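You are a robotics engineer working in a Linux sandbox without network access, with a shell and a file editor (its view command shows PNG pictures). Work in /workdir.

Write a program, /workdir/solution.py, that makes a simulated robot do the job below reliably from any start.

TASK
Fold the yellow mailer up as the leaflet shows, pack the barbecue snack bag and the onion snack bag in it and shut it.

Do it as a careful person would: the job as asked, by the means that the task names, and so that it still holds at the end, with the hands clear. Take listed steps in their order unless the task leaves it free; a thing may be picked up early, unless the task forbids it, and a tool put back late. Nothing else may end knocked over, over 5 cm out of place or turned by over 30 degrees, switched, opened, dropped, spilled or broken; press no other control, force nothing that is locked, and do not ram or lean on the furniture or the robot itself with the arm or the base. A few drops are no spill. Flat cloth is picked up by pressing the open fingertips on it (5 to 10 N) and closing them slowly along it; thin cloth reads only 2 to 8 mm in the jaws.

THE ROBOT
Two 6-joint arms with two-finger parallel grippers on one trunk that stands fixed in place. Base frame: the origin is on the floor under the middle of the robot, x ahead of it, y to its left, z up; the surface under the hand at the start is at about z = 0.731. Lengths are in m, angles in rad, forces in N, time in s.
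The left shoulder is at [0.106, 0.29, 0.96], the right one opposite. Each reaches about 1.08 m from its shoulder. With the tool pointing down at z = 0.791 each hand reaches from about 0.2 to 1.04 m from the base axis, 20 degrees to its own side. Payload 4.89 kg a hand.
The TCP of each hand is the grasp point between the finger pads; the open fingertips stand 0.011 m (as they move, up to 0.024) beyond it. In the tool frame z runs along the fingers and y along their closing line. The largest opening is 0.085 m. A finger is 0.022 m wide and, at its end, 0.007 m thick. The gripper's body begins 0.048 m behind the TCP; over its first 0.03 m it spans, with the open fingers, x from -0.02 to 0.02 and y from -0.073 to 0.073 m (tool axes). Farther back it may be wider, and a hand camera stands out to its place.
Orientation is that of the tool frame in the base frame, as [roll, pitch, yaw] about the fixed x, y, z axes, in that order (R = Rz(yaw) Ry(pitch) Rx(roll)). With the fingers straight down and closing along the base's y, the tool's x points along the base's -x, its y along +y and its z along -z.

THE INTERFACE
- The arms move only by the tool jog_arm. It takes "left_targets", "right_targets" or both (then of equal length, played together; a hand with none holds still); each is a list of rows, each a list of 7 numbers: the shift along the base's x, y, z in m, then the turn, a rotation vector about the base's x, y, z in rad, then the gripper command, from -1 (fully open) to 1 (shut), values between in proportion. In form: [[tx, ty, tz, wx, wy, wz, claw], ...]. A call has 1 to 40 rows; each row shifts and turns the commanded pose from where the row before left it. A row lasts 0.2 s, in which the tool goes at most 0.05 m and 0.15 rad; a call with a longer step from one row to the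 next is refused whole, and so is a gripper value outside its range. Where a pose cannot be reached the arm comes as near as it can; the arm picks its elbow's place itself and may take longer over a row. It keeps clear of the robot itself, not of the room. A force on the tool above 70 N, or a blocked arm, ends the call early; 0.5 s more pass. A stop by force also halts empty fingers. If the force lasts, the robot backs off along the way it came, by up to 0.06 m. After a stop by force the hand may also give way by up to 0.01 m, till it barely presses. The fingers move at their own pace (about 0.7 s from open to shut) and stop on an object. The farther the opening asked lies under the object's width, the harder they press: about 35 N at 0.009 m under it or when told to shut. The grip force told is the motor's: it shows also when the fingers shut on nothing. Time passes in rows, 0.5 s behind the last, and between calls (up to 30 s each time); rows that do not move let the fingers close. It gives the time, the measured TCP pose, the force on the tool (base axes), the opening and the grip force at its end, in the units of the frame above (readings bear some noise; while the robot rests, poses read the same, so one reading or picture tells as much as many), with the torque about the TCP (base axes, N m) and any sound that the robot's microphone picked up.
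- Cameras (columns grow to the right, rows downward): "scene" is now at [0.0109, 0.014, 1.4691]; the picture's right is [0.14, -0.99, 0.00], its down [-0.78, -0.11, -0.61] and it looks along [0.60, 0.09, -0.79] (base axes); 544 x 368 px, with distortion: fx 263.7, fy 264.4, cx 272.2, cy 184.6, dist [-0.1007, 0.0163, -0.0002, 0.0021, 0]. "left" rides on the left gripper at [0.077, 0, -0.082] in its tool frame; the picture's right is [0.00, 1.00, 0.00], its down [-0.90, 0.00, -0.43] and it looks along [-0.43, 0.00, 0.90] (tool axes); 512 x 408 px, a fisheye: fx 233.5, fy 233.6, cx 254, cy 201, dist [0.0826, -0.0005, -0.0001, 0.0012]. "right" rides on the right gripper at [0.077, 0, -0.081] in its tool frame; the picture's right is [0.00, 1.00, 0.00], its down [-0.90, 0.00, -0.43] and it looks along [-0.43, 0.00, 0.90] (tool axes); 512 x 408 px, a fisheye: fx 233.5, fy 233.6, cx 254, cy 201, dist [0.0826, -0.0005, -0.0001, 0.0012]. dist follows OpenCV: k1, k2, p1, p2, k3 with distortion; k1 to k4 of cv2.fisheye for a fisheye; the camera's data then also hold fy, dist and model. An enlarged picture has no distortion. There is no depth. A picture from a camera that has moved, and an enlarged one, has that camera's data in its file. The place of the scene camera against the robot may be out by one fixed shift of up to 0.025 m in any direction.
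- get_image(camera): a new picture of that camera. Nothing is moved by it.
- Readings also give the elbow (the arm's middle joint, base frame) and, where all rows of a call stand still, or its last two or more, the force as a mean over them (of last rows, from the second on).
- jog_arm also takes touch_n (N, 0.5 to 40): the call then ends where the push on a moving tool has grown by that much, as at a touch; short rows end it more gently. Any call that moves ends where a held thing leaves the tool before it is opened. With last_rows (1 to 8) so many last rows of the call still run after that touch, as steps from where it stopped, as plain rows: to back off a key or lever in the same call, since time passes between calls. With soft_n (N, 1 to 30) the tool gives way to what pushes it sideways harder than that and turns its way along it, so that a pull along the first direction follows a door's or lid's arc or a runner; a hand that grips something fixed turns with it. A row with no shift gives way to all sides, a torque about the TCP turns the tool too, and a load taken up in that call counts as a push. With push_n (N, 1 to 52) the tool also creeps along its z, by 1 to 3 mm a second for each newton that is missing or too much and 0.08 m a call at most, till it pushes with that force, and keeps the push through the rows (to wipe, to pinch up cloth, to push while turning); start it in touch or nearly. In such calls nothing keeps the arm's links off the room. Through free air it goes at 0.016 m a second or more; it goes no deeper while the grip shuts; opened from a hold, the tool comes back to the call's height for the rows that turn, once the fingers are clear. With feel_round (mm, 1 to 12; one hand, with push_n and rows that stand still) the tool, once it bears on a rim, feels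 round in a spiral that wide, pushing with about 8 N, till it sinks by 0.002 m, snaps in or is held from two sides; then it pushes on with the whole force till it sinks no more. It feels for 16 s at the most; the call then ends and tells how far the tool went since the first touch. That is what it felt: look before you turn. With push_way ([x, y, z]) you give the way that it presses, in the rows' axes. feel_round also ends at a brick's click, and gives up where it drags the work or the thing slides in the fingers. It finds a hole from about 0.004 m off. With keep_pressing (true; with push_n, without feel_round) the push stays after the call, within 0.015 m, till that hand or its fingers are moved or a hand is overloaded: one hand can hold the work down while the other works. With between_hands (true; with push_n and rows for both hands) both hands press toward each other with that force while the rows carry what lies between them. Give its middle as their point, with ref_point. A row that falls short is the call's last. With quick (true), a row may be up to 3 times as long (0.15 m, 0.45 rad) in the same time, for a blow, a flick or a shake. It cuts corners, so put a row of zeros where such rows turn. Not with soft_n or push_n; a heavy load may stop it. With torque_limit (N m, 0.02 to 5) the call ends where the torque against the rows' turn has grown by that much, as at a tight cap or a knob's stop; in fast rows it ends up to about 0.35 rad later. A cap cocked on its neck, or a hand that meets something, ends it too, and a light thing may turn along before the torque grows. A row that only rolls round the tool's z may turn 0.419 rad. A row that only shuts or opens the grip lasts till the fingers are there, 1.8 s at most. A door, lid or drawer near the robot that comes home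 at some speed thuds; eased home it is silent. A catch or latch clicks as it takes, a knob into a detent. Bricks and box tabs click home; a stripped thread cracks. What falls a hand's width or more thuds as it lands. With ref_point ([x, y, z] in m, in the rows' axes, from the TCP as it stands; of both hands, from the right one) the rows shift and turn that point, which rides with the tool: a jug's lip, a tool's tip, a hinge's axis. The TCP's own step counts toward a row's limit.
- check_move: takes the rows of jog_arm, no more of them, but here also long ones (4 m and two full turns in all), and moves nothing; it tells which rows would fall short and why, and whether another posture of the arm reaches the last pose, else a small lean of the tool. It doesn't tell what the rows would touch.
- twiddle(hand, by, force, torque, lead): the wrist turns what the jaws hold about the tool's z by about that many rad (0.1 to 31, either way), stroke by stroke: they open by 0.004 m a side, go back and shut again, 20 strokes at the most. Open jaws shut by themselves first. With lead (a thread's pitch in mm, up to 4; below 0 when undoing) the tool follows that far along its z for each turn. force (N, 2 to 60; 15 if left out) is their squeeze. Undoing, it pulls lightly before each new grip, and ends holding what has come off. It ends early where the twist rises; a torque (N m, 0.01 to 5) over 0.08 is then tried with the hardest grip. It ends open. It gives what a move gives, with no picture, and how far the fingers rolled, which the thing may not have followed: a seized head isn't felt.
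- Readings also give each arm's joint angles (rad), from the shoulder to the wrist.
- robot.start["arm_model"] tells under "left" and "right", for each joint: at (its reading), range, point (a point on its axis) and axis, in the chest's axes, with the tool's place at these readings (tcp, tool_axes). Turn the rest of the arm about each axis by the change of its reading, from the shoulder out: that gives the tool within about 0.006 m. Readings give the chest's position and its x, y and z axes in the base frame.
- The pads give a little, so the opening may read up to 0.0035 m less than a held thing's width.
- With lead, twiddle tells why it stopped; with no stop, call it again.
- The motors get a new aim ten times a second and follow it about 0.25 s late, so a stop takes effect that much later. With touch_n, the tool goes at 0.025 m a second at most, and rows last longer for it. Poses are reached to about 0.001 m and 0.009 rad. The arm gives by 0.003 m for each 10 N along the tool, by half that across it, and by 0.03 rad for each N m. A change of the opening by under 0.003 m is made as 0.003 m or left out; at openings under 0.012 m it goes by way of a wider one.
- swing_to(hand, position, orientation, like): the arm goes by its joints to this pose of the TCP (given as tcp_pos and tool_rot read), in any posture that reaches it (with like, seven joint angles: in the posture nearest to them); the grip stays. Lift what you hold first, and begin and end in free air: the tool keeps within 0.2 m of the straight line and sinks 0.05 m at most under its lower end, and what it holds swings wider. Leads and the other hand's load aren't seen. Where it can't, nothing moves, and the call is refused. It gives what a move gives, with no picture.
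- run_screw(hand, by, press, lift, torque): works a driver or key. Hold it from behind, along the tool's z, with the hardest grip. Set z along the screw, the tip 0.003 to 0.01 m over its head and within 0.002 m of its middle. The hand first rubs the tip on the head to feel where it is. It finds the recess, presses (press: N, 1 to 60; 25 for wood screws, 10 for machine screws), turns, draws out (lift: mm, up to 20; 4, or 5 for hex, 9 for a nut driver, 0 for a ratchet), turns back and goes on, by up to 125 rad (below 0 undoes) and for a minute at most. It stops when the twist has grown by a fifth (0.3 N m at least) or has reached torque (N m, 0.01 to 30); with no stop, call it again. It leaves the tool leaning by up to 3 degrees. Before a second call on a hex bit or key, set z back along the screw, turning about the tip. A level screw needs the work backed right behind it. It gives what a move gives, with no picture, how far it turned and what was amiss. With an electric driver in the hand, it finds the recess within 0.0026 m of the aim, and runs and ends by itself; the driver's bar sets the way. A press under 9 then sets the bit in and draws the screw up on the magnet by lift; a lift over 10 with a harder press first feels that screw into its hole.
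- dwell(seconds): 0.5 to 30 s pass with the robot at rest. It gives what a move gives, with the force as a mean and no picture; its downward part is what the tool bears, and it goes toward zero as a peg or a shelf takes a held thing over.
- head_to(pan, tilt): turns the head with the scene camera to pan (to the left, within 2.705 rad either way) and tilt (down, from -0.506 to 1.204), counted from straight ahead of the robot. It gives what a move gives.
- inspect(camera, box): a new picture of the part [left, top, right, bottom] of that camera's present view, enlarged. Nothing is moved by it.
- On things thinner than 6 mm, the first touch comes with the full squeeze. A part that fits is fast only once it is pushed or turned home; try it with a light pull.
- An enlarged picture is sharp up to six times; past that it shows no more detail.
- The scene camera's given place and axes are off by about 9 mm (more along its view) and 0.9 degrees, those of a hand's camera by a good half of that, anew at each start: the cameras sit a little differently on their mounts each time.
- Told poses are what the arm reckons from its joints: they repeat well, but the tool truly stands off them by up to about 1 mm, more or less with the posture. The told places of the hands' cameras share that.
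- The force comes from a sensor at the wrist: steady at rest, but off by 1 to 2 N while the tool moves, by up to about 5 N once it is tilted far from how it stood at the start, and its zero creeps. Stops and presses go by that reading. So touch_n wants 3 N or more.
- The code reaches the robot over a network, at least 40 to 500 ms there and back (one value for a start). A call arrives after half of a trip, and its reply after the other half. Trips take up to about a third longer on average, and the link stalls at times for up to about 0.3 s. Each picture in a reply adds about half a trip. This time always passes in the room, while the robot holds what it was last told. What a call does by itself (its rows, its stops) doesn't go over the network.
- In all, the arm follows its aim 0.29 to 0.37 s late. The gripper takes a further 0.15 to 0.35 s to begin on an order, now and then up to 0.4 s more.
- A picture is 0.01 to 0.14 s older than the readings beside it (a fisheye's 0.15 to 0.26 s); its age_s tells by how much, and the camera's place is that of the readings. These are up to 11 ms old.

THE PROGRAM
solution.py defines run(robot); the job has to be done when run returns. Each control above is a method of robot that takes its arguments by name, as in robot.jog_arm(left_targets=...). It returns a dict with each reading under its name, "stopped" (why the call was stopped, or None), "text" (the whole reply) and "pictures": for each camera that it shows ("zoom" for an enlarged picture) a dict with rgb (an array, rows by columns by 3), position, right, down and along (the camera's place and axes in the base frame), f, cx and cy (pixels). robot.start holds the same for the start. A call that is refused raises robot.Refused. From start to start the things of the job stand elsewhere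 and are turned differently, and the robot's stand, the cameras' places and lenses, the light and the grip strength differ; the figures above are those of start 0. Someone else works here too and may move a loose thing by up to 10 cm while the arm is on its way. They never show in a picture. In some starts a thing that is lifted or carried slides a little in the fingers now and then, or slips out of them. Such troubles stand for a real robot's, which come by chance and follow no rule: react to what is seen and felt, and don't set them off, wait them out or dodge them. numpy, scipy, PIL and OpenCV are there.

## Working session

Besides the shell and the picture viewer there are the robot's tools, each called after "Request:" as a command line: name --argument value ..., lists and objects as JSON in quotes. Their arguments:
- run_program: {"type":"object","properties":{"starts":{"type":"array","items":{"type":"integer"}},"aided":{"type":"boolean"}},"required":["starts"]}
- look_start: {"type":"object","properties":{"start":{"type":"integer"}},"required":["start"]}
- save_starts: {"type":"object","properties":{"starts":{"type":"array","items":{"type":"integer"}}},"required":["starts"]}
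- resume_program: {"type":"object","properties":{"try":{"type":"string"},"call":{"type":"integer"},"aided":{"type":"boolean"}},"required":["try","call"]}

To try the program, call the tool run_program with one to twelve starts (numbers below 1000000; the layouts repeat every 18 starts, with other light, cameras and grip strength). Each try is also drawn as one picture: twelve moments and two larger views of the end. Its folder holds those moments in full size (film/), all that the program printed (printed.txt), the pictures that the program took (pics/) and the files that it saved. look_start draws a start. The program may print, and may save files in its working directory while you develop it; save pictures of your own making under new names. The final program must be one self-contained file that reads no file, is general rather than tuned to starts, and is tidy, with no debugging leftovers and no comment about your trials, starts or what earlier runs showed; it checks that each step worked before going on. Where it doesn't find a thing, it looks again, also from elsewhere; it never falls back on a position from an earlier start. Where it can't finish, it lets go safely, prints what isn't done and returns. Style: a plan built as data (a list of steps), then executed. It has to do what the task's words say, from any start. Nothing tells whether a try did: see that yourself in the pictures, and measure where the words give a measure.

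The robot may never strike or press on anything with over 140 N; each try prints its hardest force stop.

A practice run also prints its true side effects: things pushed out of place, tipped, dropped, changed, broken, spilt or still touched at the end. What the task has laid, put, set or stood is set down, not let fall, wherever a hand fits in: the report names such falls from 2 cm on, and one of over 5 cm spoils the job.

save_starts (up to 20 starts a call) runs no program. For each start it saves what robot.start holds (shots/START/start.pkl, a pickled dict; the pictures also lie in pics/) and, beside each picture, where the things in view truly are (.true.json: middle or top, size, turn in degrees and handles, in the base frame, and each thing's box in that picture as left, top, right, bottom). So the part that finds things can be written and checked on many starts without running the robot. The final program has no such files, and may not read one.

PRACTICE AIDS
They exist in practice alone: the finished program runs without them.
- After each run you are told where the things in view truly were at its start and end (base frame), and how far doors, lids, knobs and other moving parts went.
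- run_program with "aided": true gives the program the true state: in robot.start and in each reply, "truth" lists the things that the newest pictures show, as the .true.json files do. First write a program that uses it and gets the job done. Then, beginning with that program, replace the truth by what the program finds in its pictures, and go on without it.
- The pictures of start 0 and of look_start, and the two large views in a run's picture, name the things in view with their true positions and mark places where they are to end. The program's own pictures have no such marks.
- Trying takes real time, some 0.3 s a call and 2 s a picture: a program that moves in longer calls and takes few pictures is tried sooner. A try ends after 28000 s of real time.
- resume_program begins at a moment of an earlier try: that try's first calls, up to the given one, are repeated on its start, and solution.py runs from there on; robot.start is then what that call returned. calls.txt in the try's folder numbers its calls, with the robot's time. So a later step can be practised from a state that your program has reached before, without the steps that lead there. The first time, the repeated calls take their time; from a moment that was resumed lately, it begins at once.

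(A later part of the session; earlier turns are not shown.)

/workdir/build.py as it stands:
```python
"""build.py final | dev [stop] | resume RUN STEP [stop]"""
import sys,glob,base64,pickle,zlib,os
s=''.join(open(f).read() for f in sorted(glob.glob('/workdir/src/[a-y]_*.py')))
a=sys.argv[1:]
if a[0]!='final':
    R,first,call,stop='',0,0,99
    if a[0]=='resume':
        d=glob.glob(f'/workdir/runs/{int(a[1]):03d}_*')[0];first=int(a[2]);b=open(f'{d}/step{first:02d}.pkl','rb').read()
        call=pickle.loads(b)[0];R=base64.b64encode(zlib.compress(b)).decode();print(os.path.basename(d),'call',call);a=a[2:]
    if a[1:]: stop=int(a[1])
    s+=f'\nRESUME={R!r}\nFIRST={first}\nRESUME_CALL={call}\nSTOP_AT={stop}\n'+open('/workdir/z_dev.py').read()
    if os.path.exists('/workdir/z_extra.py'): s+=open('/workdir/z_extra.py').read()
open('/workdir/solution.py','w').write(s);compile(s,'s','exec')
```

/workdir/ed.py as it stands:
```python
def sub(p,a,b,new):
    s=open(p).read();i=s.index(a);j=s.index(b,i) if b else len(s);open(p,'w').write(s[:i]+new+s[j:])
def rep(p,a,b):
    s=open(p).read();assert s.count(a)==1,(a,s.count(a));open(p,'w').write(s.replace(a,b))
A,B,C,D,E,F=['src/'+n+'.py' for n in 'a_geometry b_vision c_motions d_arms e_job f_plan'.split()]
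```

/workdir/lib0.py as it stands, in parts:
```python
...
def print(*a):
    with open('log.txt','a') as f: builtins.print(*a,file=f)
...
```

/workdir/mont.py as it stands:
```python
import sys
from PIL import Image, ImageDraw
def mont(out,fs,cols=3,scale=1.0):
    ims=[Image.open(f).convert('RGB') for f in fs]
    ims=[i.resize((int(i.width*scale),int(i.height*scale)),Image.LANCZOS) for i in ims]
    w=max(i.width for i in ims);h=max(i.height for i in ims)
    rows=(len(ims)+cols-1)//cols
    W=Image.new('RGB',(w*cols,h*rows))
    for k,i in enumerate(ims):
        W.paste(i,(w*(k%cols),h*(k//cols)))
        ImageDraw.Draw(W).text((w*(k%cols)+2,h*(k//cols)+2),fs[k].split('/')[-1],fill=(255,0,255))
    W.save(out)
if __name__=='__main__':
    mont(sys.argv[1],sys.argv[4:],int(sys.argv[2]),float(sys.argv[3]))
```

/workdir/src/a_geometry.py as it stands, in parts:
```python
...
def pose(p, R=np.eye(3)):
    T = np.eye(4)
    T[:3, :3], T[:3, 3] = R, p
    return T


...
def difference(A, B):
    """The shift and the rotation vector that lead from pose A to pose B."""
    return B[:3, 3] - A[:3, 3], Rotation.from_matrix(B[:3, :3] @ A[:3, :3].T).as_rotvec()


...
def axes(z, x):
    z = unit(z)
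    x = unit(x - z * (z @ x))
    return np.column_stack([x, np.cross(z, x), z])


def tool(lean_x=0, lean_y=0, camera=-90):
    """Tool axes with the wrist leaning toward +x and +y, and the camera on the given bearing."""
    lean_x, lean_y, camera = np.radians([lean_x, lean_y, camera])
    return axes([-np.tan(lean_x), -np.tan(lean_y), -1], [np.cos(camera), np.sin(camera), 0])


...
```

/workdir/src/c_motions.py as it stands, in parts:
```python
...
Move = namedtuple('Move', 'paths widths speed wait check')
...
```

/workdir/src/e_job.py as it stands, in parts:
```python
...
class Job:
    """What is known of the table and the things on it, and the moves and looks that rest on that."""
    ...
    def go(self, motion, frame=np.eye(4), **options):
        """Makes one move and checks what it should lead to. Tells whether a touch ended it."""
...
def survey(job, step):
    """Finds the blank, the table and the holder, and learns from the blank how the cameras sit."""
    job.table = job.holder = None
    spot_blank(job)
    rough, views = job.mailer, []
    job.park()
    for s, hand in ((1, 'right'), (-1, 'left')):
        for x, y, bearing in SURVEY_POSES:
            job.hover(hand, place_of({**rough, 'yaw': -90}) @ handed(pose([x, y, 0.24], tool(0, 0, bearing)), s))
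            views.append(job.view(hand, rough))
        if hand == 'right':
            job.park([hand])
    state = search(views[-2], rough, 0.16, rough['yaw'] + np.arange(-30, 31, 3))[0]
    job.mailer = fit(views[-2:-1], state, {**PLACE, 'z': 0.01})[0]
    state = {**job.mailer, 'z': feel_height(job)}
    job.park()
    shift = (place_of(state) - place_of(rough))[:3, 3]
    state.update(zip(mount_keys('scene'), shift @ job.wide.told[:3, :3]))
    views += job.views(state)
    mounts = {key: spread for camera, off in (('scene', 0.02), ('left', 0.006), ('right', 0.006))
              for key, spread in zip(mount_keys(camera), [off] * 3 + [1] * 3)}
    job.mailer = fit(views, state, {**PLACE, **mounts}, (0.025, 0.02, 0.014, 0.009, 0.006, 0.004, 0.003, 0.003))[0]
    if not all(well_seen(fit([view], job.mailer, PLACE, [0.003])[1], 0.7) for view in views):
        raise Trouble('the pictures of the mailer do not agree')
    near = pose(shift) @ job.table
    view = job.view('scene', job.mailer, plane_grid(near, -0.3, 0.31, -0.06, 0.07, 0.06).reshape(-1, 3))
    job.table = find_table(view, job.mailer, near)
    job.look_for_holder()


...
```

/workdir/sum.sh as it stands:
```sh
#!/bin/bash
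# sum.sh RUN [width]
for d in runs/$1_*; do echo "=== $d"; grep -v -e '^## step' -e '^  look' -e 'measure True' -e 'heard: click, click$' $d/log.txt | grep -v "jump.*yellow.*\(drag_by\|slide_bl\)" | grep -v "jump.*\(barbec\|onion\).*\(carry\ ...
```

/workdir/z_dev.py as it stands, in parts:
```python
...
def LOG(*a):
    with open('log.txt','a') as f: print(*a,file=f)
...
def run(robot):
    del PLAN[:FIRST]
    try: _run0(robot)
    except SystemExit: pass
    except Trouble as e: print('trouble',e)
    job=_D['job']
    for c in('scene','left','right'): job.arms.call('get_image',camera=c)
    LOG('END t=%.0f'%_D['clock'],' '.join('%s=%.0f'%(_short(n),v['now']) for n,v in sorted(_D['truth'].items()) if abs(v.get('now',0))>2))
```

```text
truly, at the end (base frame, m): yellow mailer middle [0.688, -0.054, 0.733], turned -110.0 degrees; barbecue snack bag middle [0.522, -0.384, 0.799], turned -105.0 degrees; yellow mailer inside top [0.692, -0.056, 0.734], turned -110.0 degrees; onion snack bag middle [0.586, -0.401, 0.799], turned -105.0 degrees; wooden bag holder middle [0.554, -0.392, 0.756], turned -105.0 degrees; yellow mailer right inner wall middle [0.619, -0.24, 0.733], turned to 0.0 degrees (shut 90.0, open 0.0); yellow mailer right wall top middle [0.632, -0.204, 0.733], turned to 0.0 degrees (shut 90.0, open 0.0); yellow mailer left inner wall middle [0.758, 0.131, 0.733], turned to 0.0 degrees (shut 90.0, open 0.0); yellow mailer right outer wall middle [0.646, -0.168, 0.733], turned to -0.0 degrees (shut 90.0, open 0.0); yellow mailer right front ear middle [0.566, -0.124, 0.733], turned to 0.0 degrees (shut 90.0, open 0.0); yellow mailer left wall top middle [0.744, 0.096, 0.733], turned to -0.0 degrees (shut 90.0, open 0.0); yellow mailer left front ear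 middle [0.642, 0.079, 0.733], turned to 0.0 degrees (shut 90.0, open 0.0); yellow mailer right back ear middle [0.735, -0.187, 0.733], turned to 0.0 degrees (shut 90.0, open 0.0); yellow mailer left outer wall middle [0.731, 0.06, 0.733], turned to -0.0 degrees (shut 90.0, open 0.0); yellow mailer front wall middle [0.603, -0.022, 0.733], turned to 0.0 degrees (shut 90.0, open 0.0); yellow mailer right lid wing middle [0.824, -0.216, 0.733], turned to 0.0 degrees (shut 90.0, open 0.0)
truly, parts that move: yellow mailer left front ear turns from 90 (shut) to 0 (open) degrees: -0 at the start, -0 to -0 on the way, 0 at the end; yellow mailer left outer wall turns from 90 (shut) to 0 (open) degrees: -0 at the start, -0 to -0 on the way, -0 at the end; yellow mailer front wall turns from 90 (shut) to 0 (open) degrees: 0 at the start, 0 to 0 on the way, 0 at the end; yellow mailer left wall top turns from 90 (shut) to 0 (open) degrees: 0 at the start, 0 to 0 on the way, -0 at the end; yellow mailer left inner wall turns from 90 (shut) to 0 (open) degrees: 0 at the start, 0 to 0 on the way, 0 at the end; yellow mailer left back ear turns from 90 (shut) to 0 (open) degrees: 0 at the start, 0 to 0 on the way, 0 at the end; yellow mailer back wall turns from 90 (shut) to 0 (open) degrees: -0 at the start, -0 to -0 on the way, -0 at the end; yellow mailer right front ear turns from 90 (shut) to 0 (open) degrees: -0 at the start, -0 to -0 on the way, 0 at the end
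Traceback (most recent call last):
  File "solution.py", line 1526, in run
    try: _run0(robot)
         ~~~~~^^^^^^^
  File "solution.py", line 1439, in run
    if not attempt(job, step):
           ~~~~~~~^^^^^^^^^^^
  File "solution.py", line 1427, in attempt
    perform(job, step)
    ~~~~~~~^^^^^^^^^^^
  File "solution.py", line 1511, in perform
    try: return _perform0(job,step)
                ~~~~~~~~~^^^^^^^^^^
  File "solution.py", line 1417, in perform
    step.work(job, step)
    ~~~~~~~~~^^^^^^^^^^^
  File "solution.py", line 1160, in survey
    job.look_for_holder()
    ~~~~~~~~~~~~~~~~~~~^^
  File "solution.py", line 1004, in look_for_holder
    found, views = self.locate([guess], spreads, hands, [self.mailer], 0.45)
                   ~~~~~~~~~~~^^^^^^^^^^^^^^^^^^^^^^^^^^^^^^^^^^^^^^^^^^^^^^
  File "solution.py", line 1486, in _loc
    sh=[fit([v],st,{'x':1e-6},[0.003])[2] for v in views]
        ~~~~~~~~~~~~~~~~~~~~~~~~~~~~~~^^^
IndexError: tuple index out of range

start 3: the program crashed; ended at 46 s after 24 calls; force stops 0; side effects: none; picture: runs/043_start3/film.png
truly, at the start (base frame, m): yellow mailer middle [0.744, -0.02, 0.722], turned -153.0 degrees; barbecue snack bag middle [0.598, -0.313, 0.788], turned -88.0 degrees; yellow mailer inside top [0.746, -0.024, 0.723], turned -153.0 degrees; onion snack bag middle [0.664, -0.31, 0.788], turned -88.0 degrees; yellow mailer front wall middle [0.702, 0.061, 0.722], turned to 0.0 degrees (shut 90.0, open 0.0); yellow mailer right front ear middle [0.607, 0.011, 0.722], turned to -0.0 degrees (shut 90.0, open 0.0); wooden bag holder middle [0.631, -0.312, 0.745], turned -88.0 degrees; yellow mailer left front ear middle [0.8, 0.11, 0.722], turned to -0.0 degrees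 (shut 90.0, open 0.0); yellow mailer right outer wall middle [0.636, -0.076, 0.722], turned to -0.0 degrees (shut 90.0, open 0.0); yellow mailer right wall top middle [0.601, -0.093, 0.722], turned to 0.0 degrees (shut 90.0, open 0.0); yellow mailer left outer wall middle [0.853, 0.035, 0.722], turned to -0.0 degrees (shut 90.0, open 0.0); yellow mailer right inner wall middle [0.568, -0.11, 0.722], turned to 0.0 degrees (shut 90.0, open 0.0); bag spout middle [0.777, -0.511, 0.754], turned -103.0 degrees; yellow mailer right lid wing middle [0.734, -0.231, 0.722], turned to 0.0 degrees (shut 90.0, open 0.0); yellow mailer left wall top middle [0.887, 0.053, 0.722], turned to 0.0 degrees (shut 90.0, open 0.0); yellow mailer right back ear middle [0.689, -0.15, 0.722], turned to 0.0 degrees (shut 90.0, open 0.0)
truly, at the end (base frame, m): yellow mailer middle [0.744, -0.02, 0.722], turned -153.0 degrees; barbecue snack bag middle [0.598, -0.313, 0.788], turned -88.0 degrees; yellow mailer inside top [0.746, -0.024, 0.723], turned -153.0 degrees; onion snack bag middle [0.664, -0.31, 0.788], turned -88.0 degrees; wooden bag holder middle [0.631, -0.312, 0.745], turned -88.0 degrees; yellow mailer right inner wall middle [0.568, -0.11, 0.722], turned to 0.0 degrees (shut 90.0, open 0.0); yellow mailer right lid wing middle [0.734, -0.231, 0.722], turned to 0.0 degrees (shut 90.0, open 0.0); yellow mailer right back ear middle [0.689, -0.15, 0.722], turned to 0.0 degrees (shut 90.0, open 0.0); yellow mailer right wall top middle [0.601, -0.093, 0.722], turned to 0.0 degrees (shut 90.0, open 0.0); yellow mailer left front ear middle [0.8, 0.11, 0.722], turned to -0.0 degrees (shut 90.0, open 0.0); yellow mailer right outer wall middle [0.636, -0.076, 0.722], turned to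 -0.0 degrees (shut 90.0, open 0.0); yellow mailer front wall middle [0.702, 0.061, 0.722], turned to -0.0 degrees (shut 90.0, open 0.0); bag spout middle [0.777, -0.511, 0.754], turned -103.0 degrees; yellow mailer right front ear middle [0.607, 0.011, 0.722], turned to -0.0 degrees (shut 90.0, open 0.0); yellow mailer lid middle [0.827, -0.183, 0.722], turned to 0.0 degrees (shut 90.0, open 0.0); yellow mailer back wall middle [0.786, -0.102, 0.722], turned to -0.0 degrees (shut 90.0, open 0.0)
truly, parts that move: yellow mailer front wall turns from 90 (shut) to 0 (open) degrees: 0 at the start, 0 to 0 on the way, -0 at the end; yellow mailer right front ear turns from 90 (shut) to 0 (open) degrees: -0 at the start, -0 to -0 on the way, -0 at the end; yellow mailer left front ear turns from 90 (shut) to 0 (open) degrees: -0 at the start, -0 to -0 on the way, -0 at the end; yellow mailer right outer wall turns from 90 (shut) to 0 (open) degrees: -0 at the start, -0 to -0 on the way, -0 at the end; yellow mailer right wall top turns from 90 (shut) to 0 (open) degrees: 0 at the start, 0 to 0 on the way, 0 at the end; yellow mailer left outer wall turns from 90 (shut) to 0 (open) degrees: -0 at the start, -0 to -0 on the way, -0 at the end; yellow mailer right inner wall turns from 90 (shut) to 0 (open) degrees: 0 at the start, 0 to 0 on the way, 0 at the end; yellow mailer right lid wing turns from 90 (shut) to 0 (open) degrees: 0 at the start, 0 to 0 on the way, 0 at the end
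Traceback (most recent call last):
  File "solution.py", line 1526, in run
    try: _run0(robot)
         ~~~~~^^^^^^^
  File "solution.py", line 1439, in run
    if not attempt(job, step):
           ~~~~~~~^^^^^^^^^^^
  File "solution.py", line 1427, in attempt
    perform(job, step)
    ~~~~~~~^^^^^^^^^^^
  File "solution.py", line 1511, in perform
    try: return _perform0(job,step)
                ~~~~~~~~~^^^^^^^^^^
  File "solution.py", line 1417, in perform
    step.work(job, step)
    ~~~~~~~~~^^^^^^^^^^^
  File "solution.py", line 1160, in survey
    job.look_for_holder()
    ~~~~~~~~~~~~~~~~~~~^^
  File "solution.py", line 1004, in look_for_holder
    found, views = self.locate([guess], spreads, hands, [self.mailer], 0.45)
                   ~~~~~~~~~~~^^^^^^^^^^^^^^^^^^^^^^^^^^^^^^^^^^^^^^^^^^^^^^
  File "solution.py", line 1486, in _loc
    sh=[fit([v],st,{'x':1e-6},[0.003])[2] for v in views]
        ~~~~~~~~~~~~~~~~~~~~~~~~~~~~~~^^^
IndexError: tuple index out of range

start 5: the program crashed; ended at 45 s after 24 calls; force stops 0; side effects: none; picture: runs/043_start5/film.png
truly, at the start (base frame, m): yellow mailer middle [0.576, 0.213, 0.733], turned -23.0 degrees; barbecue snack bag middle [0.714, -0.084, 0.799], turned 5.0 degrees; yellow mailer inside top [0.578, 0.217, 0.734], turned -23.0 degrees; onion snack bag middle [0.708, -0.019, 0.799], turned 5.0 degrees; yellow mailer left lid wing middle [0.55, 0.423, 0.733], turned to 0.0 degrees (shut 90.0, open 0.0); yellow mailer lid middle [0.647, 0.382, 0.733], turned to 0.0 degrees (shut 90.0, open 0.0); yellow mailer left back ear middle [0.511, 0.338, 0.733], turned to 0.0 degrees (shut 90.0, open 0.0); yellow mailer back wall middle [0.612, 0.298, 0.733], turned to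 -0.0 degrees (shut 90.0, open 0.0); yellow mailer tuck flap middle [0.68, 0.463, 0.733], turned to -0.0 degrees (shut 90.0, open 0.0); yellow mailer right lid wing middle [0.743, 0.342, 0.733], turned to 0.0 degrees (shut 90.0, open 0.0); yellow mailer left outer wall middle [0.464, 0.26, 0.733], turned to -0.0 degrees (shut 90.0, open 0.0); yellow mailer right back ear middle [0.711, 0.255, 0.733], turned to 0.0 degrees (shut 90.0, open 0.0); yellow mailer left wall top middle [0.428, 0.275, 0.733], turned to -0.0 degrees (shut 90.0, open 0.0); wooden bag holder middle [0.711, -0.052, 0.756], turned 5.0 degrees; yellow mailer left inner wall middle [0.393, 0.29, 0.733], turned to 0.0 degrees (shut 90.0, open 0.0); bag spout middle [0.831, -0.185, 0.765], turned -79.0 degrees
truly, at the end (base frame, m): yellow mailer middle [0.576, 0.213, 0.733], turned -23.0 degrees; barbecue snack bag middle [0.714, -0.084, 0.799], turned 5.0 degrees; yellow mailer inside top [0.578, 0.217, 0.734], turned -23.0 degrees; onion snack bag middle [0.708, -0.019, 0.799], turned 5.0 degrees; wooden bag holder middle [0.711, -0.052, 0.756], turned 5.0 degrees; yellow mailer left lid wing middle [0.55, 0.423, 0.733], turned to 0.0 degrees (shut 90.0, open 0.0); yellow mailer right front ear middle [0.641, 0.088, 0.733], turned to -0.0 degrees (shut 90.0, open 0.0); yellow mailer left back ear middle [0.511, 0.338, 0.733], turned to 0.0 degrees (shut 90.0, open 0.0); yellow mailer front wall middle [0.541, 0.129, 0.733], turned to 0.0 degrees (shut 90.0, open 0.0); bag spout middle [0.831, -0.185, 0.765], turned -79.0 degrees; yellow mailer tuck flap middle [0.68, 0.463, 0.733], turned to 0.0 degrees (shut 90.0, open 0.0); yellow mailer left inner wall middle [0.393, 0.29, 0.733], turned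 to -0.0 degrees (shut 90.0, open 0.0); yellow mailer lid middle [0.647, 0.382, 0.733], turned to -0.0 degrees (shut 90.0, open 0.0); yellow mailer left wall top middle [0.428, 0.275, 0.733], turned to -0.0 degrees (shut 90.0, open 0.0); yellow mailer left outer wall middle [0.464, 0.26, 0.733], turned to 0.0 degrees (shut 90.0, open 0.0); yellow mailer right outer wall middle [0.689, 0.166, 0.733], turned to -0.0 degrees (shut 90.0, open 0.0)
truly, parts that move: yellow mailer left lid wing turns from 90 (shut) to 0 (open) degrees: 0 at the start, 0 to 0 on the way, 0 at the end; yellow mailer lid turns from 90 (shut) to 0 (open) degrees: 0 at the start, 0 to 0 on the way, -0 at the end; yellow mailer left back ear turns from 90 (shut) to 0 (open) degrees: 0 at the start, 0 to 0 on the way, 0 at the end; yellow mailer back wall turns from 90 (shut) to 0 (open) degrees: -0 at the start, -0 to -0 on the way, 0 at the end; yellow mailer tuck flap turns from 90 (shut) to 0 (open) degrees: -0 at the start, -0 to -0 on the way, 0 at the end; yellow mailer right lid wing turns from 90 (shut) to 0 (open) degrees: 0 at the start, 0 to 0 on the way, 0 at the end; yellow mailer left outer wall turns from 90 (shut) to 0 (open) degrees: -0 at the start, -0 to -0 on the way, 0 at the end; yellow mailer right back ear turns from 90 (shut) to 0 (open) degrees: 0 at the start, 0 to 0 on the way, 0 at the end
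Traceback (most recent call last):
  File "solution.py", line 1526, in run
    try: _run0(robot)
         ~~~~~^^^^^^^
  File "solution.py", line 1439, in run
    if not attempt(job, step):
           ~~~~~~~^^^^^^^^^^^
  File "solution.py", line 1427, in attempt
    perform(job, step)
    ~~~~~~~^^^^^^^^^^^
  File "solution.py", line 1511, in perform
    try: return _perform0(job,step)
                ~~~~~~~~~^^^^^^^^^^
  File "solution.py", line 1417, in perform
    step.work(job, step)
    ~~~~~~~~~^^^^^^^^^^^
  File "solution.py", line 1160, in survey
    job.look_for_holder()
    ~~~~~~~~~~~~~~~~~~~^^
  File "solution.py", line 1004, in look_for_holder
    found, views = self.locate([guess], spreads, hands, [self.mailer], 0.45)
                   ~~~~~~~~~~~^^^^^^^^^^^^^^^^^^^^^^^^^^^^^^^^^^^^^^^^^^^^^^
  File "solution.py", line 1486, in _loc
    sh=[fit([v],st,{'x':1e-6},[0.003])[2] for v in views]
        ~~~~~~~~~~~~~~~~~~~~~~~~~~~~~~^^^
IndexError: tuple index out of range

start 6: the program crashed; ended at 49 s after 24 calls; force stops 0; side effects: none; picture: runs/043_start6/film.png
truly, at the start (base frame, m): yellow mailer middle [0.712, 0.141, 0.728], turned -157.0 degrees; barbecue snack bag middle [0.683, -0.22, 0.793], turned 139.0 degrees; yellow mailer inside top [0.713, 0.138, 0.729], turned -157.0 degrees; onion snack bag middle [0.64, -0.27, 0.793], turned 139.0 degrees; wooden bag holder middle [0.662, -0.245, 0.751], turned 139.0 degrees; yellow mailer right front ear middle [0.577, 0.183, 0.728], turned to -0.0 degrees (shut 90.0, open 0.0); yellow mailer right lid wing middle [0.686, -0.068, 0.728], turned to 0.0 degrees (shut 90.0, open 0.0); yellow mailer front wall middle [0.676, 0.226, 0.728], turned to 0.0 degrees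 (shut 90.0, open 0.0); bag spout middle [0.824, -0.407, 0.76], turned -96.0 degrees; yellow mailer right outer wall middle [0.599, 0.094, 0.728], turned to -0.0 degrees (shut 90.0, open 0.0); yellow mailer right wall top middle [0.564, 0.08, 0.728], turned to -0.0 degrees (shut 90.0, open 0.0); yellow mailer tuck flap middle [0.816, -0.108, 0.728], turned to -0.0 degrees (shut 90.0, open 0.0); yellow mailer right inner wall middle [0.529, 0.065, 0.728], turned to 0.0 degrees (shut 90.0, open 0.0); yellow mailer right back ear middle [0.647, 0.016, 0.728], turned to 0.0 degrees (shut 90.0, open 0.0); yellow mailer left front ear middle [0.777, 0.267, 0.728], turned to -0.0 degrees (shut 90.0, open 0.0); yellow mailer lid middle [0.782, -0.027, 0.728], turned to 0.0 degrees (shut 90.0, open 0.0)
truly, at the end (base frame, m): yellow mailer middle [0.712, 0.141, 0.728], turned -157.0 degrees; barbecue snack bag middle [0.683, -0.22, 0.793], turned 139.0 degrees; yellow mailer inside top [0.713, 0.138, 0.729], turned -157.0 degrees; onion snack bag middle [0.64, -0.27, 0.793], turned 139.0 degrees; wooden bag holder middle [0.662, -0.245, 0.751], turned 139.0 degrees; yellow mailer right lid wing middle [0.686, -0.068, 0.728], turned to 0.0 degrees (shut 90.0, open 0.0); yellow mailer left front ear middle [0.777, 0.267, 0.728], turned to -0.0 degrees (shut 90.0, open 0.0); yellow mailer front wall middle [0.676, 0.226, 0.728], turned to -0.0 degrees (shut 90.0, open 0.0); yellow mailer right back ear middle [0.647, 0.016, 0.728], turned to 0.0 degrees (shut 90.0, open 0.0); yellow mailer tuck flap middle [0.816, -0.108, 0.728], turned to -0.0 degrees (shut 90.0, open 0.0); bag spout middle [0.824, -0.407, 0.76], turned -96.0 degrees; yellow mailer lid middle [0.782, -0.027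, 0.728], turned to 0.0 degrees (shut 90.0, open 0.0); yellow mailer right front ear middle [0.577, 0.183, 0.728], turned to -0.0 degrees (shut 90.0, open 0.0); yellow mailer right inner wall middle [0.529, 0.065, 0.728], turned to -0.0 degrees (shut 90.0, open 0.0); yellow mailer right wall top middle [0.564, 0.08, 0.728], turned to -0.0 degrees (shut 90.0, open 0.0); yellow mailer right outer wall middle [0.599, 0.094, 0.728], turned to 0.0 degrees (shut 90.0, open 0.0)
truly, parts that move: yellow mailer right front ear turns from 90 (shut) to 0 (open) degrees: -0 at the start, -0 to -0 on the way, -0 at the end; yellow mailer right lid wing turns from 90 (shut) to 0 (open) degrees: 0 at the start, 0 to 0 on the way, 0 at the end; yellow mailer front wall turns from 90 (shut) to 0 (open) degrees: 0 at the start, 0 to 0 on the way, -0 at the end; yellow mailer right outer wall turns from 90 (shut) to 0 (open) degrees: -0 at the start, -0 to -0 on the way, 0 at the end; yellow mailer right wall top turns from 90 (shut) to 0 (open) degrees: -0 at the start, -0 to -0 on the way, -0 at the end; yellow mailer tuck flap turns from 90 (shut) to 0 (open) degrees: -0 at the start, -0 to -0 on the way, -0 at the end; yellow mailer right inner wall turns from 90 (shut) to 0 (open) degrees: 0 at the start, 0 to 0 on the way, -0 at the end; yellow mailer right back ear turns from 90 (shut) to 0 (open) degrees: 0 at the start, 0 to 0 on the way, 0 at the end
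Traceback (most recent call last):
  File "solution.py", line 1526, in run
    try: _run0(robot)
         ~~~~~^^^^^^^
  File "solution.py", line 1439, in run
    if not attempt(job, step):
           ~~~~~~~^^^^^^^^^^^
  File "solution.py", line 1427, in attempt
    perform(job, step)
    ~~~~~~~^^^^^^^^^^^
  File "solution.py", line 1511, in perform
    try: return _perform0(job,step)
                ~~~~~~~~~^^^^^^^^^^
  File "solution.py", line 1417, in perform
    step.work(job, step)
    ~~~~~~~~~^^^^^^^^^^^
  File "solution.py", line 1160, in survey
    job.look_for_holder()
    ~~~~~~~~~~~~~~~~~~~^^
  File "solution.py", line 1004, in look_for_holder
    found, views = self.locate([guess], spreads, hands, [self.mailer], 0.45)
                   ~~~~~~~~~~~^^^^^^^^^^^^^^^^^^^^^^^^^^^^^^^^^^^^^^^^^^^^^^
  File "solution.py", line 1486, in _loc
    sh=[fit([v],st,{'x':1e-6},[0.003])[2] for v in views]
        ~~~~~~~~~~~~~~~~~~~~~~~~~~~~~~^^^
IndexError: tuple index out of range

start 10: the program crashed; ended at 42 s after 24 calls; force stops 0; side effects: none; picture: runs/043_start10/film.png
truly, at the start (base frame, m): yellow mailer middle [0.619, 0.138, 0.738], turned 148.0 degrees; barbecue snack bag middle [0.681, -0.176, 0.804], turned 123.0 degrees; yellow mailer inside top [0.617, 0.134, 0.739], turned 148.0 degrees; onion snack bag middle [0.625, -0.211, 0.804], turned 123.0 degrees; wooden bag holder middle [0.653, -0.193, 0.761], turned 123.0 degrees; yellow mailer right front ear middle [0.575, 0.272, 0.738], turned to -0.0 degrees (shut 90.0, open 0.0); yellow mailer tuck flap middle [0.476, -0.091, 0.738], turned to -0.0 degrees (shut 90.0, open 0.0); yellow mailer left lid wing middle [0.611, -0.073, 0.738], turned to 0.0 degrees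 (shut 90.0, open 0.0); bag spout middle [0.8, -0.33, 0.77], turned -88.0 degrees; yellow mailer front wall middle [0.668, 0.216, 0.738], turned to 0.0 degrees (shut 90.0, open 0.0); yellow mailer right outer wall middle [0.516, 0.203, 0.738], turned to -0.0 degrees (shut 90.0, open 0.0); yellow mailer right wall top middle [0.483, 0.223, 0.738], turned to -0.0 degrees (shut 90.0, open 0.0); yellow mailer right inner wall middle [0.451, 0.243, 0.738], turned to 0.0 degrees (shut 90.0, open 0.0); yellow mailer lid middle [0.522, -0.017, 0.738], turned to 0.0 degrees (shut 90.0, open 0.0); spacer sleeve middle [0.858, -0.398, 0.804], turned -88.0 degrees; yellow mailer left back ear middle [0.663, 0.004, 0.738], turned to 0.0 degrees (shut 90.0, open 0.0)
truly, at the end (base frame, m): yellow mailer middle [0.619, 0.138, 0.738], turned 148.0 degrees; barbecue snack bag middle [0.681, -0.176, 0.804], turned 123.0 degrees; yellow mailer inside top [0.617, 0.134, 0.739], turned 148.0 degrees; onion snack bag middle [0.625, -0.211, 0.804], turned 123.0 degrees; yellow mailer tuck flap middle [0.476, -0.091, 0.738], turned to -0.0 degrees (shut 90.0, open 0.0); wooden bag holder middle [0.653, -0.193, 0.761], turned 123.0 degrees; yellow mailer left lid wing middle [0.611, -0.073, 0.738], turned to 0.0 degrees (shut 90.0, open 0.0); yellow mailer lid middle [0.522, -0.017, 0.738], turned to 0.0 degrees (shut 90.0, open 0.0); yellow mailer left back ear middle [0.663, 0.004, 0.738], turned to 0.0 degrees (shut 90.0, open 0.0); yellow mailer right front ear middle [0.575, 0.272, 0.738], turned to 0.0 degrees (shut 90.0, open 0.0); yellow mailer back wall middle [0.57, 0.06, 0.738], turned to -0.0 degrees (shut 90.0, open 0.0); yellow mailer right lid wing middle [0.433, 0.038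, 0.738], turned to 0.0 degrees (shut 90.0, open 0.0); yellow mailer right inner wall middle [0.451, 0.243, 0.738], turned to -0.0 degrees (shut 90.0, open 0.0); yellow mailer right wall top middle [0.483, 0.223, 0.738], turned to -0.0 degrees (shut 90.0, open 0.0); yellow mailer right outer wall middle [0.516, 0.203, 0.738], turned to 0.0 degrees (shut 90.0, open 0.0); yellow mailer right back ear middle [0.479, 0.119, 0.738], turned to 0.0 degrees (shut 90.0, open 0.0)
truly, parts that move: yellow mailer right front ear turns from 90 (shut) to 0 (open) degrees: -0 at the start, -0 to -0 on the way, 0 at the end; yellow mailer tuck flap turns from 90 (shut) to 0 (open) degrees: -0 at the start, -0 to -0 on the way, -0 at the end; yellow mailer left lid wing turns from 90 (shut) to 0 (open) degrees: 0 at the start, 0 to 0 on the way, 0 at the end; yellow mailer front wall turns from 90 (shut) to 0 (open) degrees: 0 at the start, 0 to 0 on the way, 0 at the end; yellow mailer right outer wall turns from 90 (shut) to 0 (open) degrees: -0 at the start, -0 to -0 on the way, 0 at the end; yellow mailer right wall top turns from 90 (shut) to 0 (open) degrees: -0 at the start, -0 to -0 on the way, -0 at the end; yellow mailer right inner wall turns from 90 (shut) to 0 (open) degrees: 0 at the start, 0 to 0 on the way, -0 at the end; yellow mailer lid turns from 90 (shut) to 0 (open) degrees: 0 at the start, 0 to 0 on the way, 0 at the end
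Traceback (most recent call last):
  File "solution.py", line 1526, in run
    try: _run0(robot)
         ~~~~~^^^^^^^
  File "solution.py", line 1439, in run
    if not attempt(job, step):
           ~~~~~~~^^^^^^^^^^^
  File "solution.py", line 1427, in attempt
    perform(job, step)
    ~~~~~~~^^^^^^^^^^^
  File "solution.py", line 1511, in perform
    try: return _perform0(job,step)
                ~~~~~~~~~^^^^^^^^^^
  File "solution.py", line 1417, in perform
    step.work(job, step)
    ~~~~~~~~~^^^^^^^^^^^
  File "solution.py", line 1160, in survey
    job.look_for_holder()
    ~~~~~~~~~~~~~~~~~~~^^
  File "solution.py", line 1004, in look_for_holder
    found, views = self.locate([guess], spreads, hands, [self.mailer], 0.45)
                   ~~~~~~~~~~~^^^^^^^^^^^^^^^^^^^^^^^^^^^^^^^^^^^^^^^^^^^^^^
  File "solution.py", line 1486, in _loc
    sh=[fit([v],st,{'x':1e-6},[0.003])[2] for v in views]
        ~~~~~~~~~~~~~~~~~~~~~~~~~~~~~~^^^
IndexError: tuple index out of range

start 14: the program crashed; ended at 41 s after 24 calls; force stops 0; side effects: none; picture: runs/043_start14/film.png
truly, at the start (base frame, m): yellow mailer middle [0.515, 0.271, 0.724], turned -100.0 degrees; barbecue snack bag middle [0.529, -0.093, 0.79], turned -10.0 degrees; yellow mailer inside top [0.519, 0.271, 0.725], turned -100.0 degrees; onion snack bag middle [0.541, -0.028, 0.79], turned -10.0 degrees; yellow mailer left outer wall middle [0.537, 0.392, 0.724], turned to -0.0 degrees (shut 90.0, open 0.0); yellow mailer left wall top middle [0.544, 0.429, 0.724], turned to 0.0 degrees (shut 90.0, open 0.0); yellow mailer left back ear middle [0.623, 0.362, 0.724], turned to 0.0 degrees (shut 90.0, open 0.0); yellow mailer left front ear middle [0.446,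 0.394, 0.724], turned to -0.0 degrees (shut 90.0, open 0.0); yellow mailer left inner wall middle [0.55, 0.466, 0.724], turned to 0.0 degrees (shut 90.0, open 0.0); wooden bag holder middle [0.535, -0.061, 0.747], turned -10.0 degrees; yellow mailer back wall middle [0.606, 0.255, 0.724], turned to -0.0 degrees (shut 90.0, open 0.0); yellow mailer front wall middle [0.425, 0.288, 0.724], turned to 0.0 degrees (shut 90.0, open 0.0); yellow mailer left lid wing middle [0.714, 0.342, 0.724], turned to 0.0 degrees (shut 90.0, open 0.0); bag spout middle [0.735, -0.201, 0.756], turned -81.0 degrees; yellow mailer lid middle [0.695, 0.239, 0.724], turned to 0.0 degrees (shut 90.0, open 0.0); yellow mailer right outer wall middle [0.494, 0.151, 0.724], turned to -0.0 degrees (shut 90.0, open 0.0)
truly, at the end (base frame, m): yellow mailer middle [0.515, 0.271, 0.724], turned -100.0 degrees; barbecue snack bag middle [0.529, -0.093, 0.79], turned -10.0 degrees; yellow mailer inside top [0.519, 0.271, 0.725], turned -100.0 degrees; onion snack bag middle [0.541, -0.028, 0.79], turned -10.0 degrees; wooden bag holder middle [0.535, -0.061, 0.747], turned -10.0 degrees; yellow mailer right inner wall middle [0.48, 0.077, 0.724], turned to -0.0 degrees (shut 90.0, open 0.0); yellow mailer left front ear middle [0.446, 0.394, 0.724], turned to 0.0 degrees (shut 90.0, open 0.0); yellow mailer right wall top middle [0.487, 0.114, 0.724], turned to -0.0 degrees (shut 90.0, open 0.0); yellow mailer left inner wall middle [0.55, 0.466, 0.724], turned to -0.0 degrees (shut 90.0, open 0.0); yellow mailer left wall top middle [0.544, 0.429, 0.724], turned to -0.0 degrees (shut 90.0, open 0.0); yellow mailer left outer wall middle [0.537, 0.392, 0.724], turned to -0.0 degrees (shut 90.0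, open 0.0); yellow mailer right outer wall middle [0.494, 0.151, 0.724], turned to -0.0 degrees (shut 90.0, open 0.0); yellow mailer front wall middle [0.425, 0.288, 0.724], turned to -0.0 degrees (shut 90.0, open 0.0); yellow mailer right front ear middle [0.407, 0.181, 0.724], turned to 0.0 degrees (shut 90.0, open 0.0); yellow mailer right back ear middle [0.585, 0.149, 0.724], turned to 0.0 degrees (shut 90.0, open 0.0); bag spout middle [0.735, -0.201, 0.756], turned -81.0 degrees
truly, parts that move: yellow mailer left outer wall turns from 90 (shut) to 0 (open) degrees: -0 at the start, -0 to -0 on the way, -0 at the end; yellow mailer left wall top turns from 90 (shut) to 0 (open) degrees: 0 at the start, 0 to 0 on the way, -0 at the end; yellow mailer left back ear turns from 90 (shut) to 0 (open) degrees: 0 at the start, 0 to 0 on the way, 0 at the end; yellow mailer left front ear turns from 90 (shut) to 0 (open) degrees: -0 at the start, -0 to -0 on the way, 0 at the end; yellow mailer left inner wall turns from 90 (shut) to 0 (open) degrees: 0 at the start, 0 to 0 on the way, -0 at the end; yellow mailer back wall turns from 90 (shut) to 0 (open) degrees: -0 at the start, -0 to -0 on the way, -0 at the end; yellow mailer front wall turns from 90 (shut) to 0 (open) degrees: 0 at the start, 0 to 0 on the way, -0 at the end; yellow mailer left lid wing turns from 90 (shut) to 0 (open) degrees: 0 at the start, 0 to 0 on the way, 0 at the end
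Traceback (most recent call last):
  File "solution.py", line 1526, in run
    try: _run0(robot)
         ~~~~~^^^^^^^
  File "solution.py", line 1439, in run
    if not attempt(job, step):
           ~~~~~~~^^^^^^^^^^^
  File "solution.py", line 1427, in attempt
    perform(job, step)
    ~~~~~~~^^^^^^^^^^^
  File "solution.py", line 1511, in perform
    try: return _perform0(job,step)
                ~~~~~~~~~^^^^^^^^^^
  File "solution.py", line 1417, in perform
    step.work(job, step)
    ~~~~~~~~~^^^^^^^^^^^
  File "solution.py", line 1160, in survey
    job.look_for_holder()
    ~~~~~~~~~~~~~~~~~~~^^
  File "solution.py", line 1004, in look_for_holder
    found, views = self.locate([guess], spreads, hands, [self.mailer], 0.45)
                   ~~~~~~~~~~~^^^^^^^^^^^^^^^^^^^^^^^^^^^^^^^^^^^^^^^^^^^^^^
  File "solution.py", line 1486, in _loc
    sh=[fit([v],st,{'x':1e-6},[0.003])[2] for v in views]
        ~~~~~~~~~~~~~~~~~~~~~~~~~~~~~~^^^
IndexError: tuple index out of range
```

```bash
cd /workdir; ./sum.sh 043 200 | head -120
```

```text
=== runs/043_start0
=== runs/043_start1
=== runs/043_start10
=== runs/043_start14
=== runs/043_start2
=== runs/043_start3
=== runs/043_start5
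=== runs/043_start6
```

```bash
cd /workdir && python3 - <<'EOF'
exec(open('ed.py').read())
rep('z_dev.py',"[0.003])[2]","[0.003])[1]")
rep('z_dev.py',"    except Trouble as e: print('trouble',e)\n","    except Exception as e: print('CRASH',e);LOG(_tb.format_exc()[-900:])\n")
EOF
python3 build.py dev
```

```text
(no output)
```

Request:
run_program --starts '[10,14]' --aided true

```text
start 10: the program ran to its end; ended at 219 s after 115 calls; force stops 0; side effects: none; picture: runs/044_start10/film.png
truly, at the start (base frame, m): yellow mailer middle [0.619, 0.138, 0.738], turned 148.0 degrees; barbecue snack bag middle [0.681, -0.176, 0.804], turned 123.0 degrees; yellow mailer inside top [0.617, 0.134, 0.739], turned 148.0 degrees; onion snack bag middle [0.625, -0.211, 0.804], turned 123.0 degrees; wooden bag holder middle [0.653, -0.193, 0.761], turned 123.0 degrees; yellow mailer right front ear middle [0.575, 0.272, 0.738], turned to -0.0 degrees (shut 90.0, open 0.0); yellow mailer tuck flap middle [0.476, -0.091, 0.738], turned to -0.0 degrees (shut 90.0, open 0.0); yellow mailer left lid wing middle [0.611, -0.073, 0.738], turned to 0.0 degrees (shut 90.0, open 0.0); bag spout middle [0.8, -0.33, 0.77], turned -88.0 degrees; yellow mailer front wall middle [0.668, 0.216, 0.738], turned to 0.0 degrees (shut 90.0, open 0.0); yellow mailer right outer wall middle [0.516, 0.203, 0.738], turned to -0.0 degrees (shut 90.0, open 0.0); yellow mailer right wall top middle [0.483, 0.223, 0.738], turned to -0.0 degrees (shut 90.0, open 0.0); yellow mailer right inner wall middle [0.451, 0.243, 0.738], turned to 0.0 degrees (shut 90.0, open 0.0); yellow mailer lid middle [0.522, -0.017, 0.738], turned to 0.0 degrees (shut 90.0, open 0.0);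 spacer sleeve middle [0.858, -0.398, 0.804], turned -88.0 degrees; yellow mailer left back ear middle [0.663, 0.004, 0.738], turned to 0.0 degrees (shut 90.0, open 0.0)
truly, at the end (base frame, m): yellow mailer middle [0.602, 0.336, 0.738], turned 137.0 degrees; barbecue snack bag middle [0.681, -0.176, 0.804], turned 123.0 degrees; yellow mailer inside top [0.599, 0.333, 0.739], turned 137.0 degrees; onion snack bag middle [0.625, -0.211, 0.804], turned 123.0 degrees; yellow mailer right front ear middle [0.566, 0.456, 0.772], turned to -12.6 degrees (shut 90.0, open 0.0); yellow mailer right inner wall middle [0.458, 0.472, 0.739], turned to -0.0 degrees (shut 90.0, open 0.0); wooden bag holder middle [0.653, -0.193, 0.761], turned 123.0 degrees; yellow mailer right wall top middle [0.485, 0.446, 0.738], turned to 1.2 degrees (shut 90.0, open 0.0); yellow mailer right outer wall middle [0.513, 0.42, 0.738], turned to -0.0 degrees (shut 90.0, open 0.0); yellow mailer front wall middle [0.641, 0.378, 0.773], turned to 88.3 degrees (shut 90.0, open 0.0); yellow mailer left lid wing middle [0.552, 0.131, 0.738], turned to 0.2 degrees (shut 90.0, open 0.0); yellow mailer right back ear middle [0.461, 0.345, 0.738], turned to 0.1 degrees (shut 90.0, open 0.0); yellow mailer tuck flap middle [0.416, 0.14, 0.738], turned to 0.0 degrees (shut 90.0, open 0.0); bag spout middle [0.8, -0.33, 0.77], turned -88.0 degrees; yellow mailer lid middle [0.476, 0.203, 0.738], turned to 0.0 degrees (shut 90.0, open 0.0); yellow mailer left back ear middle [0.618, 0.196, 0.738], turned to 0.2 degrees (shut 90.0, open 0.0)
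truly, parts that move: yellow mailer right front ear turns from 90 (shut) to 0 (open) degrees: -0 at the start, -27.7 to -0 on the way, -12.6 at the end; yellow mailer tuck flap turns from 90 (shut) to 0 (open) degrees: -0 at the start, -0 to -0 on the way, 0 at the end; yellow mailer left lid wing turns from 90 (shut) to 0 (open) degrees: 0 at the start, 0 to 0.2 on the way, 0.2 at the end; yellow mailer front wall turns from 90 (shut) to 0 (open) degrees: 0 at the start, -0.5 to 150.6 on the way, 88.3 at the end; yellow mailer right outer wall turns from 90 (shut) to 0 (open) degrees: -0 at the start, -0.4 to 0.1 on the way, -0 at the end; yellow mailer right wall top turns from 90 (shut) to 0 (open) degrees: -0 at the start, -0 to 1.5 on the way, 1.2 at the end; yellow mailer right inner wall turns from 90 (shut) to 0 (open) degrees: 0 at the start, 0 to 0 on the way, -0 at the end; yellow mailer lid turns from 90 (shut) to 0 (open) degrees: 0 at the start, 0 to 0 on the way, 0 at the end
raise the back wall: an arm fell short of its way (out of reach)
raise the back wall: something is in the way
raise the back wall: something is in the way
raise the back wall: an arm fell short of its way (out of reach)
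Not done: raise the back wall; fold the left front ear in; fold the left back ear in; fold the right front ear in; fold the right back ear in; roll the right side wall in and lock it; roll the left side wall in and lock it; pack the barbecue snack bag; pack the onion snack bag; fold the right wing in; fold the tuck flap over; fold the left wing in; shut the lid

start 14: the program ran to its end; ended at 197 s after 110 calls; force stops 0; side effects: none; picture: runs/044_start14/film.png
truly, at the start (base frame, m): yellow mailer middle [0.515, 0.271, 0.724], turned -100.0 degrees; barbecue snack bag middle [0.529, -0.093, 0.79], turned -10.0 degrees; yellow mailer inside top [0.519, 0.271, 0.725], turned -100.0 degrees; onion snack bag middle [0.541, -0.028, 0.79], turned -10.0 degrees; yellow mailer left outer wall middle [0.537, 0.392, 0.724], turned to -0.0 degrees (shut 90.0, open 0.0); yellow mailer left wall top middle [0.544, 0.429, 0.724], turned to 0.0 degrees (shut 90.0, open 0.0); yellow mailer left back ear middle [0.623, 0.362, 0.724], turned to 0.0 degrees (shut 90.0, open 0.0); yellow mailer left front ear middle [0.446, 0.394, 0.724], turned to -0.0 degrees (shut 90.0, open 0.0); yellow mailer left inner wall middle [0.55, 0.466, 0.724], turned to 0.0 degrees (shut 90.0, open 0.0); wooden bag holder middle [0.535, -0.061, 0.747], turned -10.0 degrees; yellow mailer back wall middle [0.606, 0.255, 0.724], turned to -0.0 degrees (shut 90.0, open 0.0); yellow mailer front wall middle [0.425, 0.288, 0.724], turned to 0.0 degrees (shut 90.0, open 0.0); yellow mailer left lid wing middle [0.714, 0.342, 0.724], turned to 0.0 degrees (shut 90.0, open 0.0); bag spout middle [0.735, -0.201, 0.756], turned -81.0 degrees; yellow mailer lid middle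 [0.695, 0.239, 0.724], turned to 0.0 degrees (shut 90.0, open 0.0); yellow mailer right outer wall middle [0.494, 0.151, 0.724], turned to -0.0 degrees (shut 90.0, open 0.0)
truly, at the end (base frame, m): yellow mailer middle [0.533, 0.412, 0.724], turned 134.0 degrees; barbecue snack bag middle [0.529, -0.093, 0.79], turned -10.0 degrees; yellow mailer inside top [0.53, 0.409, 0.725], turned 134.0 degrees; onion snack bag middle [0.541, -0.028, 0.79], turned -10.0 degrees; wooden bag holder middle [0.535, -0.061, 0.747], turned -10.0 degrees; yellow mailer right inner wall middle [0.394, 0.553, 0.725], turned to 0.0 degrees (shut 90.0, open 0.0); yellow mailer right wall top middle [0.421, 0.526, 0.724], turned to 1.1 degrees (shut 90.0, open 0.0); yellow mailer right front ear middle [0.503, 0.533, 0.758], turned to -12.6 degrees (shut 90.0, open 0.0); yellow mailer right outer wall middle [0.448, 0.499, 0.724], turned to -0.0 degrees (shut 90.0, open 0.0); yellow mailer right back ear middle [0.393, 0.426, 0.724], turned to 0.1 degrees (shut 90.0, open 0.0); bag spout middle [0.735, -0.201, 0.756], turned -81.0 degrees; yellow mailer left lid wing middle [0.476, 0.209, 0.724], turned to 0.3 degrees (shut 90.0, open 0.0); yellow mailer front wall middle [0.574, 0.452, 0.76], turned to 87.3 degrees (shut 90.0, open 0.0); yellow mailer right lid wing middle [0.329, 0.358, 0.724], turned to 0.0 degrees (shut 90.0, open 0.0); yellow mailer tuck flap middle [0.34, 0.223, 0.724], turned to -0.0 degrees (shut 90.0, open 0.0); spacer sleeve middle [0.8, -0.261, 0.791], turned -81.0 degrees
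truly, parts that move: yellow mailer left outer wall turns from 90 (shut) to 0 (open) degrees: -0 at the start, -0 to 0.4 on the way, 0.1 at the end; yellow mailer left wall top turns from 90 (shut) to 0 (open) degrees: 0 at the start, 0 to 0 on the way, 0 at the end; yellow mailer left back ear turns from 90 (shut) to 0 (open) degrees: 0 at the start, 0 to 0.4 on the way, 0.4 at the end; yellow mailer left front ear turns from 90 (shut) to 0 (open) degrees: -0 at the start, -27.7 to -0 on the way, -12.6 at the end; yellow mailer left inner wall turns from 90 (shut) to 0 (open) degrees: 0 at the start, 0 to 0 on the way, 0 at the end; yellow mailer back wall turns from 90 (shut) to 0 (open) degrees: -0 at the start, -0 to 0.2 on the way, -0 at the end; yellow mailer front wall turns from 90 (shut) to 0 (open) degrees: 0 at the start, 0 to 150.5 on the way, 87.3 at the end; yellow mailer left lid wing turns from 90 (shut) to 0 (open) degrees: 0 at the start, 0 to 0.3 on the way, 0.3 at the end
raise the back wall: an arm fell short of its way (out of reach)
raise the back wall: something is in the way
raise the back wall: something is in the way
raise the back wall: an arm fell short of its way (out of reach)
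Not done: raise the back wall; fold the left front ear in; fold the left back ear in; fold the right front ear in; fold the right back ear in; roll the right side wall in and lock it; roll the left side wall in and lock it; pack the barbecue snack bag; pack the onion snack bag; fold the right wing in; fold the tuck flap over; fold the left wing in; shut the lid
```

```bash
cd /workdir; ./sum.sh 044 200 | head -80
```

```text
=== runs/044_start10
     > 45 F [22.3, 1.0] w 0.0516 0.0
     > 46 F [22.2, 1.2] w 0.0516 0.0
     > 48 F [22.3, 0.8] w 0.0516 0.0
     > 75 F [20.8, 1.0] w 0.0508 0.0 right hand out of reach, approached as far as the arm can: row 2 (row 2: the arm would meet the robot's body; short by 0.012 m and 0.0 rad)
TROUBLE 75 an arm fell short of its way (out of reach) ['fold', 'act', 'go', 'follow']
  measure False back=0/None
     > 86 F [35.1, 1.3] w 0.052 0.0
TROUBLE 86 something is in the way ['fold', 'act', 'go']
  measure False back=0/None
     > 96 F [52.1, 0.9] w 0.054 0.0
TROUBLE 96 something is in the way ['fold', 'act', 'go']
  measure False back=0/-0.0
     > 105 F [22.2, 0.9] w 0.0508 0.0
     > 106 F [23.3, 1.7] w 0.0512 0.0
     > 108 F [22.6, 1.2] w 0.0512 0.0 right hand out of reach, approached as far as the arm can: row 2 (row 2: the arm would meet the robot's body; short by 0.012 m and 0.0 rad)
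TROUBLE 108 an arm fell short of its way (out of reach) ['fold', 'act', 'go', 'follow']
     > 109 F [22.5, 1.0] w 0.0512 0.0
END t=218 front=88 LfrontE=-13 RfrontE=-13
=== runs/044_start14
     > 45 F [23.8, 0.5] w 0.0511 0.0
     > 46 F [25.2, 1.3] w 0.0511 0.0
     > 48 F [25.4, 1.6] w 0.0515 0.0
     > 49 F [24.5, 2.1] w 0.0515 0.0
     > 50 F [24.7, 6.3] w 0.0515 0.0
     > 51 F [24.7, 6.2] w 0.0515 0.0
     > 52 F [24.9, 2.0] w 0.0515 0.0
     > 71 F [23.1, 0.6] w 0.0515 0.0
     > 72 F [22.8, 2.6] w 0.0515 0.0 right hand out of reach, approached as far as the arm can: row 12 (row 12: the arm would meet the robot's body; short by 0.021 m and 0.0 rad)
TROUBLE 72 an arm fell short of its way (out of reach) ['fold', 'act', 'go', 'follow']
     > 73 F [22.6, 3.1] w 0.0515 0.0
  measure False back=0/-0.0
     > 83 F [39.2, 0.4] w 0.0533 0.0
TROUBLE 83 something is in the way ['fold', 'act', 'go']
  measure False back=0/None
     > 93 F [55.4, 0.6] w 0.0554 0.0
TROUBLE 93 something is in the way ['fold', 'act', 'go']
  measure False back=0/-0.0
     > 102 F [22.1, 1.1] w 0.0515 0.0
     > 103 F [21.7, 2.5] w 0.0515 0.0 right hand out of reach, approached as far as the arm can: row 12 (row 12: the arm would meet the robot's body; short by 0.021 m and 0.0 rad)
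TROUBLE 103 an arm fell short of its way (out of reach) ['fold', 'act', 'go', 'follow']
END t=197 front=87 LfrontE=-13 RfrontE=-13
```

```bash
cd /workdir && cat > z_extra.py <<'EOF'

def run(robot):
    job=Job(robot);A=job.arms;rng=np.random.default_rng(0);out=[]
    job.go(Move({'left':[pose([0.45,0.8,1.1],tool(0,0,180))],'right':[pose([0.6,-0.15,1.05],tool(0,0,180))]},{},0.2,0,None))
    for k in range(260):
        y=rng.uniform(-0.45,0.3);z=rng.uniform(0.72,1.05);b=np.radians(rng.uniform(150,290));l=np.radians(rng.uniform(10,60))
        R=axes([-np.sin(l)*np.cos(b),-np.sin(l)*np.sin(b),-np.cos(l)],np.array([np.cos(b),np.sin(b),0])*rng.choice([1,-1]))
        Ts=[pose([0.6,-0.15,1.05],R),pose([0.6,y,z],R)]+[pose([x,y,z],R) for x in np.linspace(0.5,0.13,38)]
        rows=[[float(v) for v in np.r_[(*difference(a,b_),0)]] for a,b_ in zip([A.aim['right']]+Ts,Ts)]
        try: t=robot.check_move(right_targets=rows)['text']
        except robot.Refused as e: t='REF '+str(e)
        out.append((Ts,t))
    _pk.dump(out,open('probe.pkl','wb'))
    robot.head_to(pan=2.0,tilt=-0.3)
EOF
python3 build.py dev; rm z_extra.py; python3 mont.py pics/m.png 3 0.7 $(ls runs/044_start10/film/*.png | sed -n '7,9p')
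```

```text
(no output)
```

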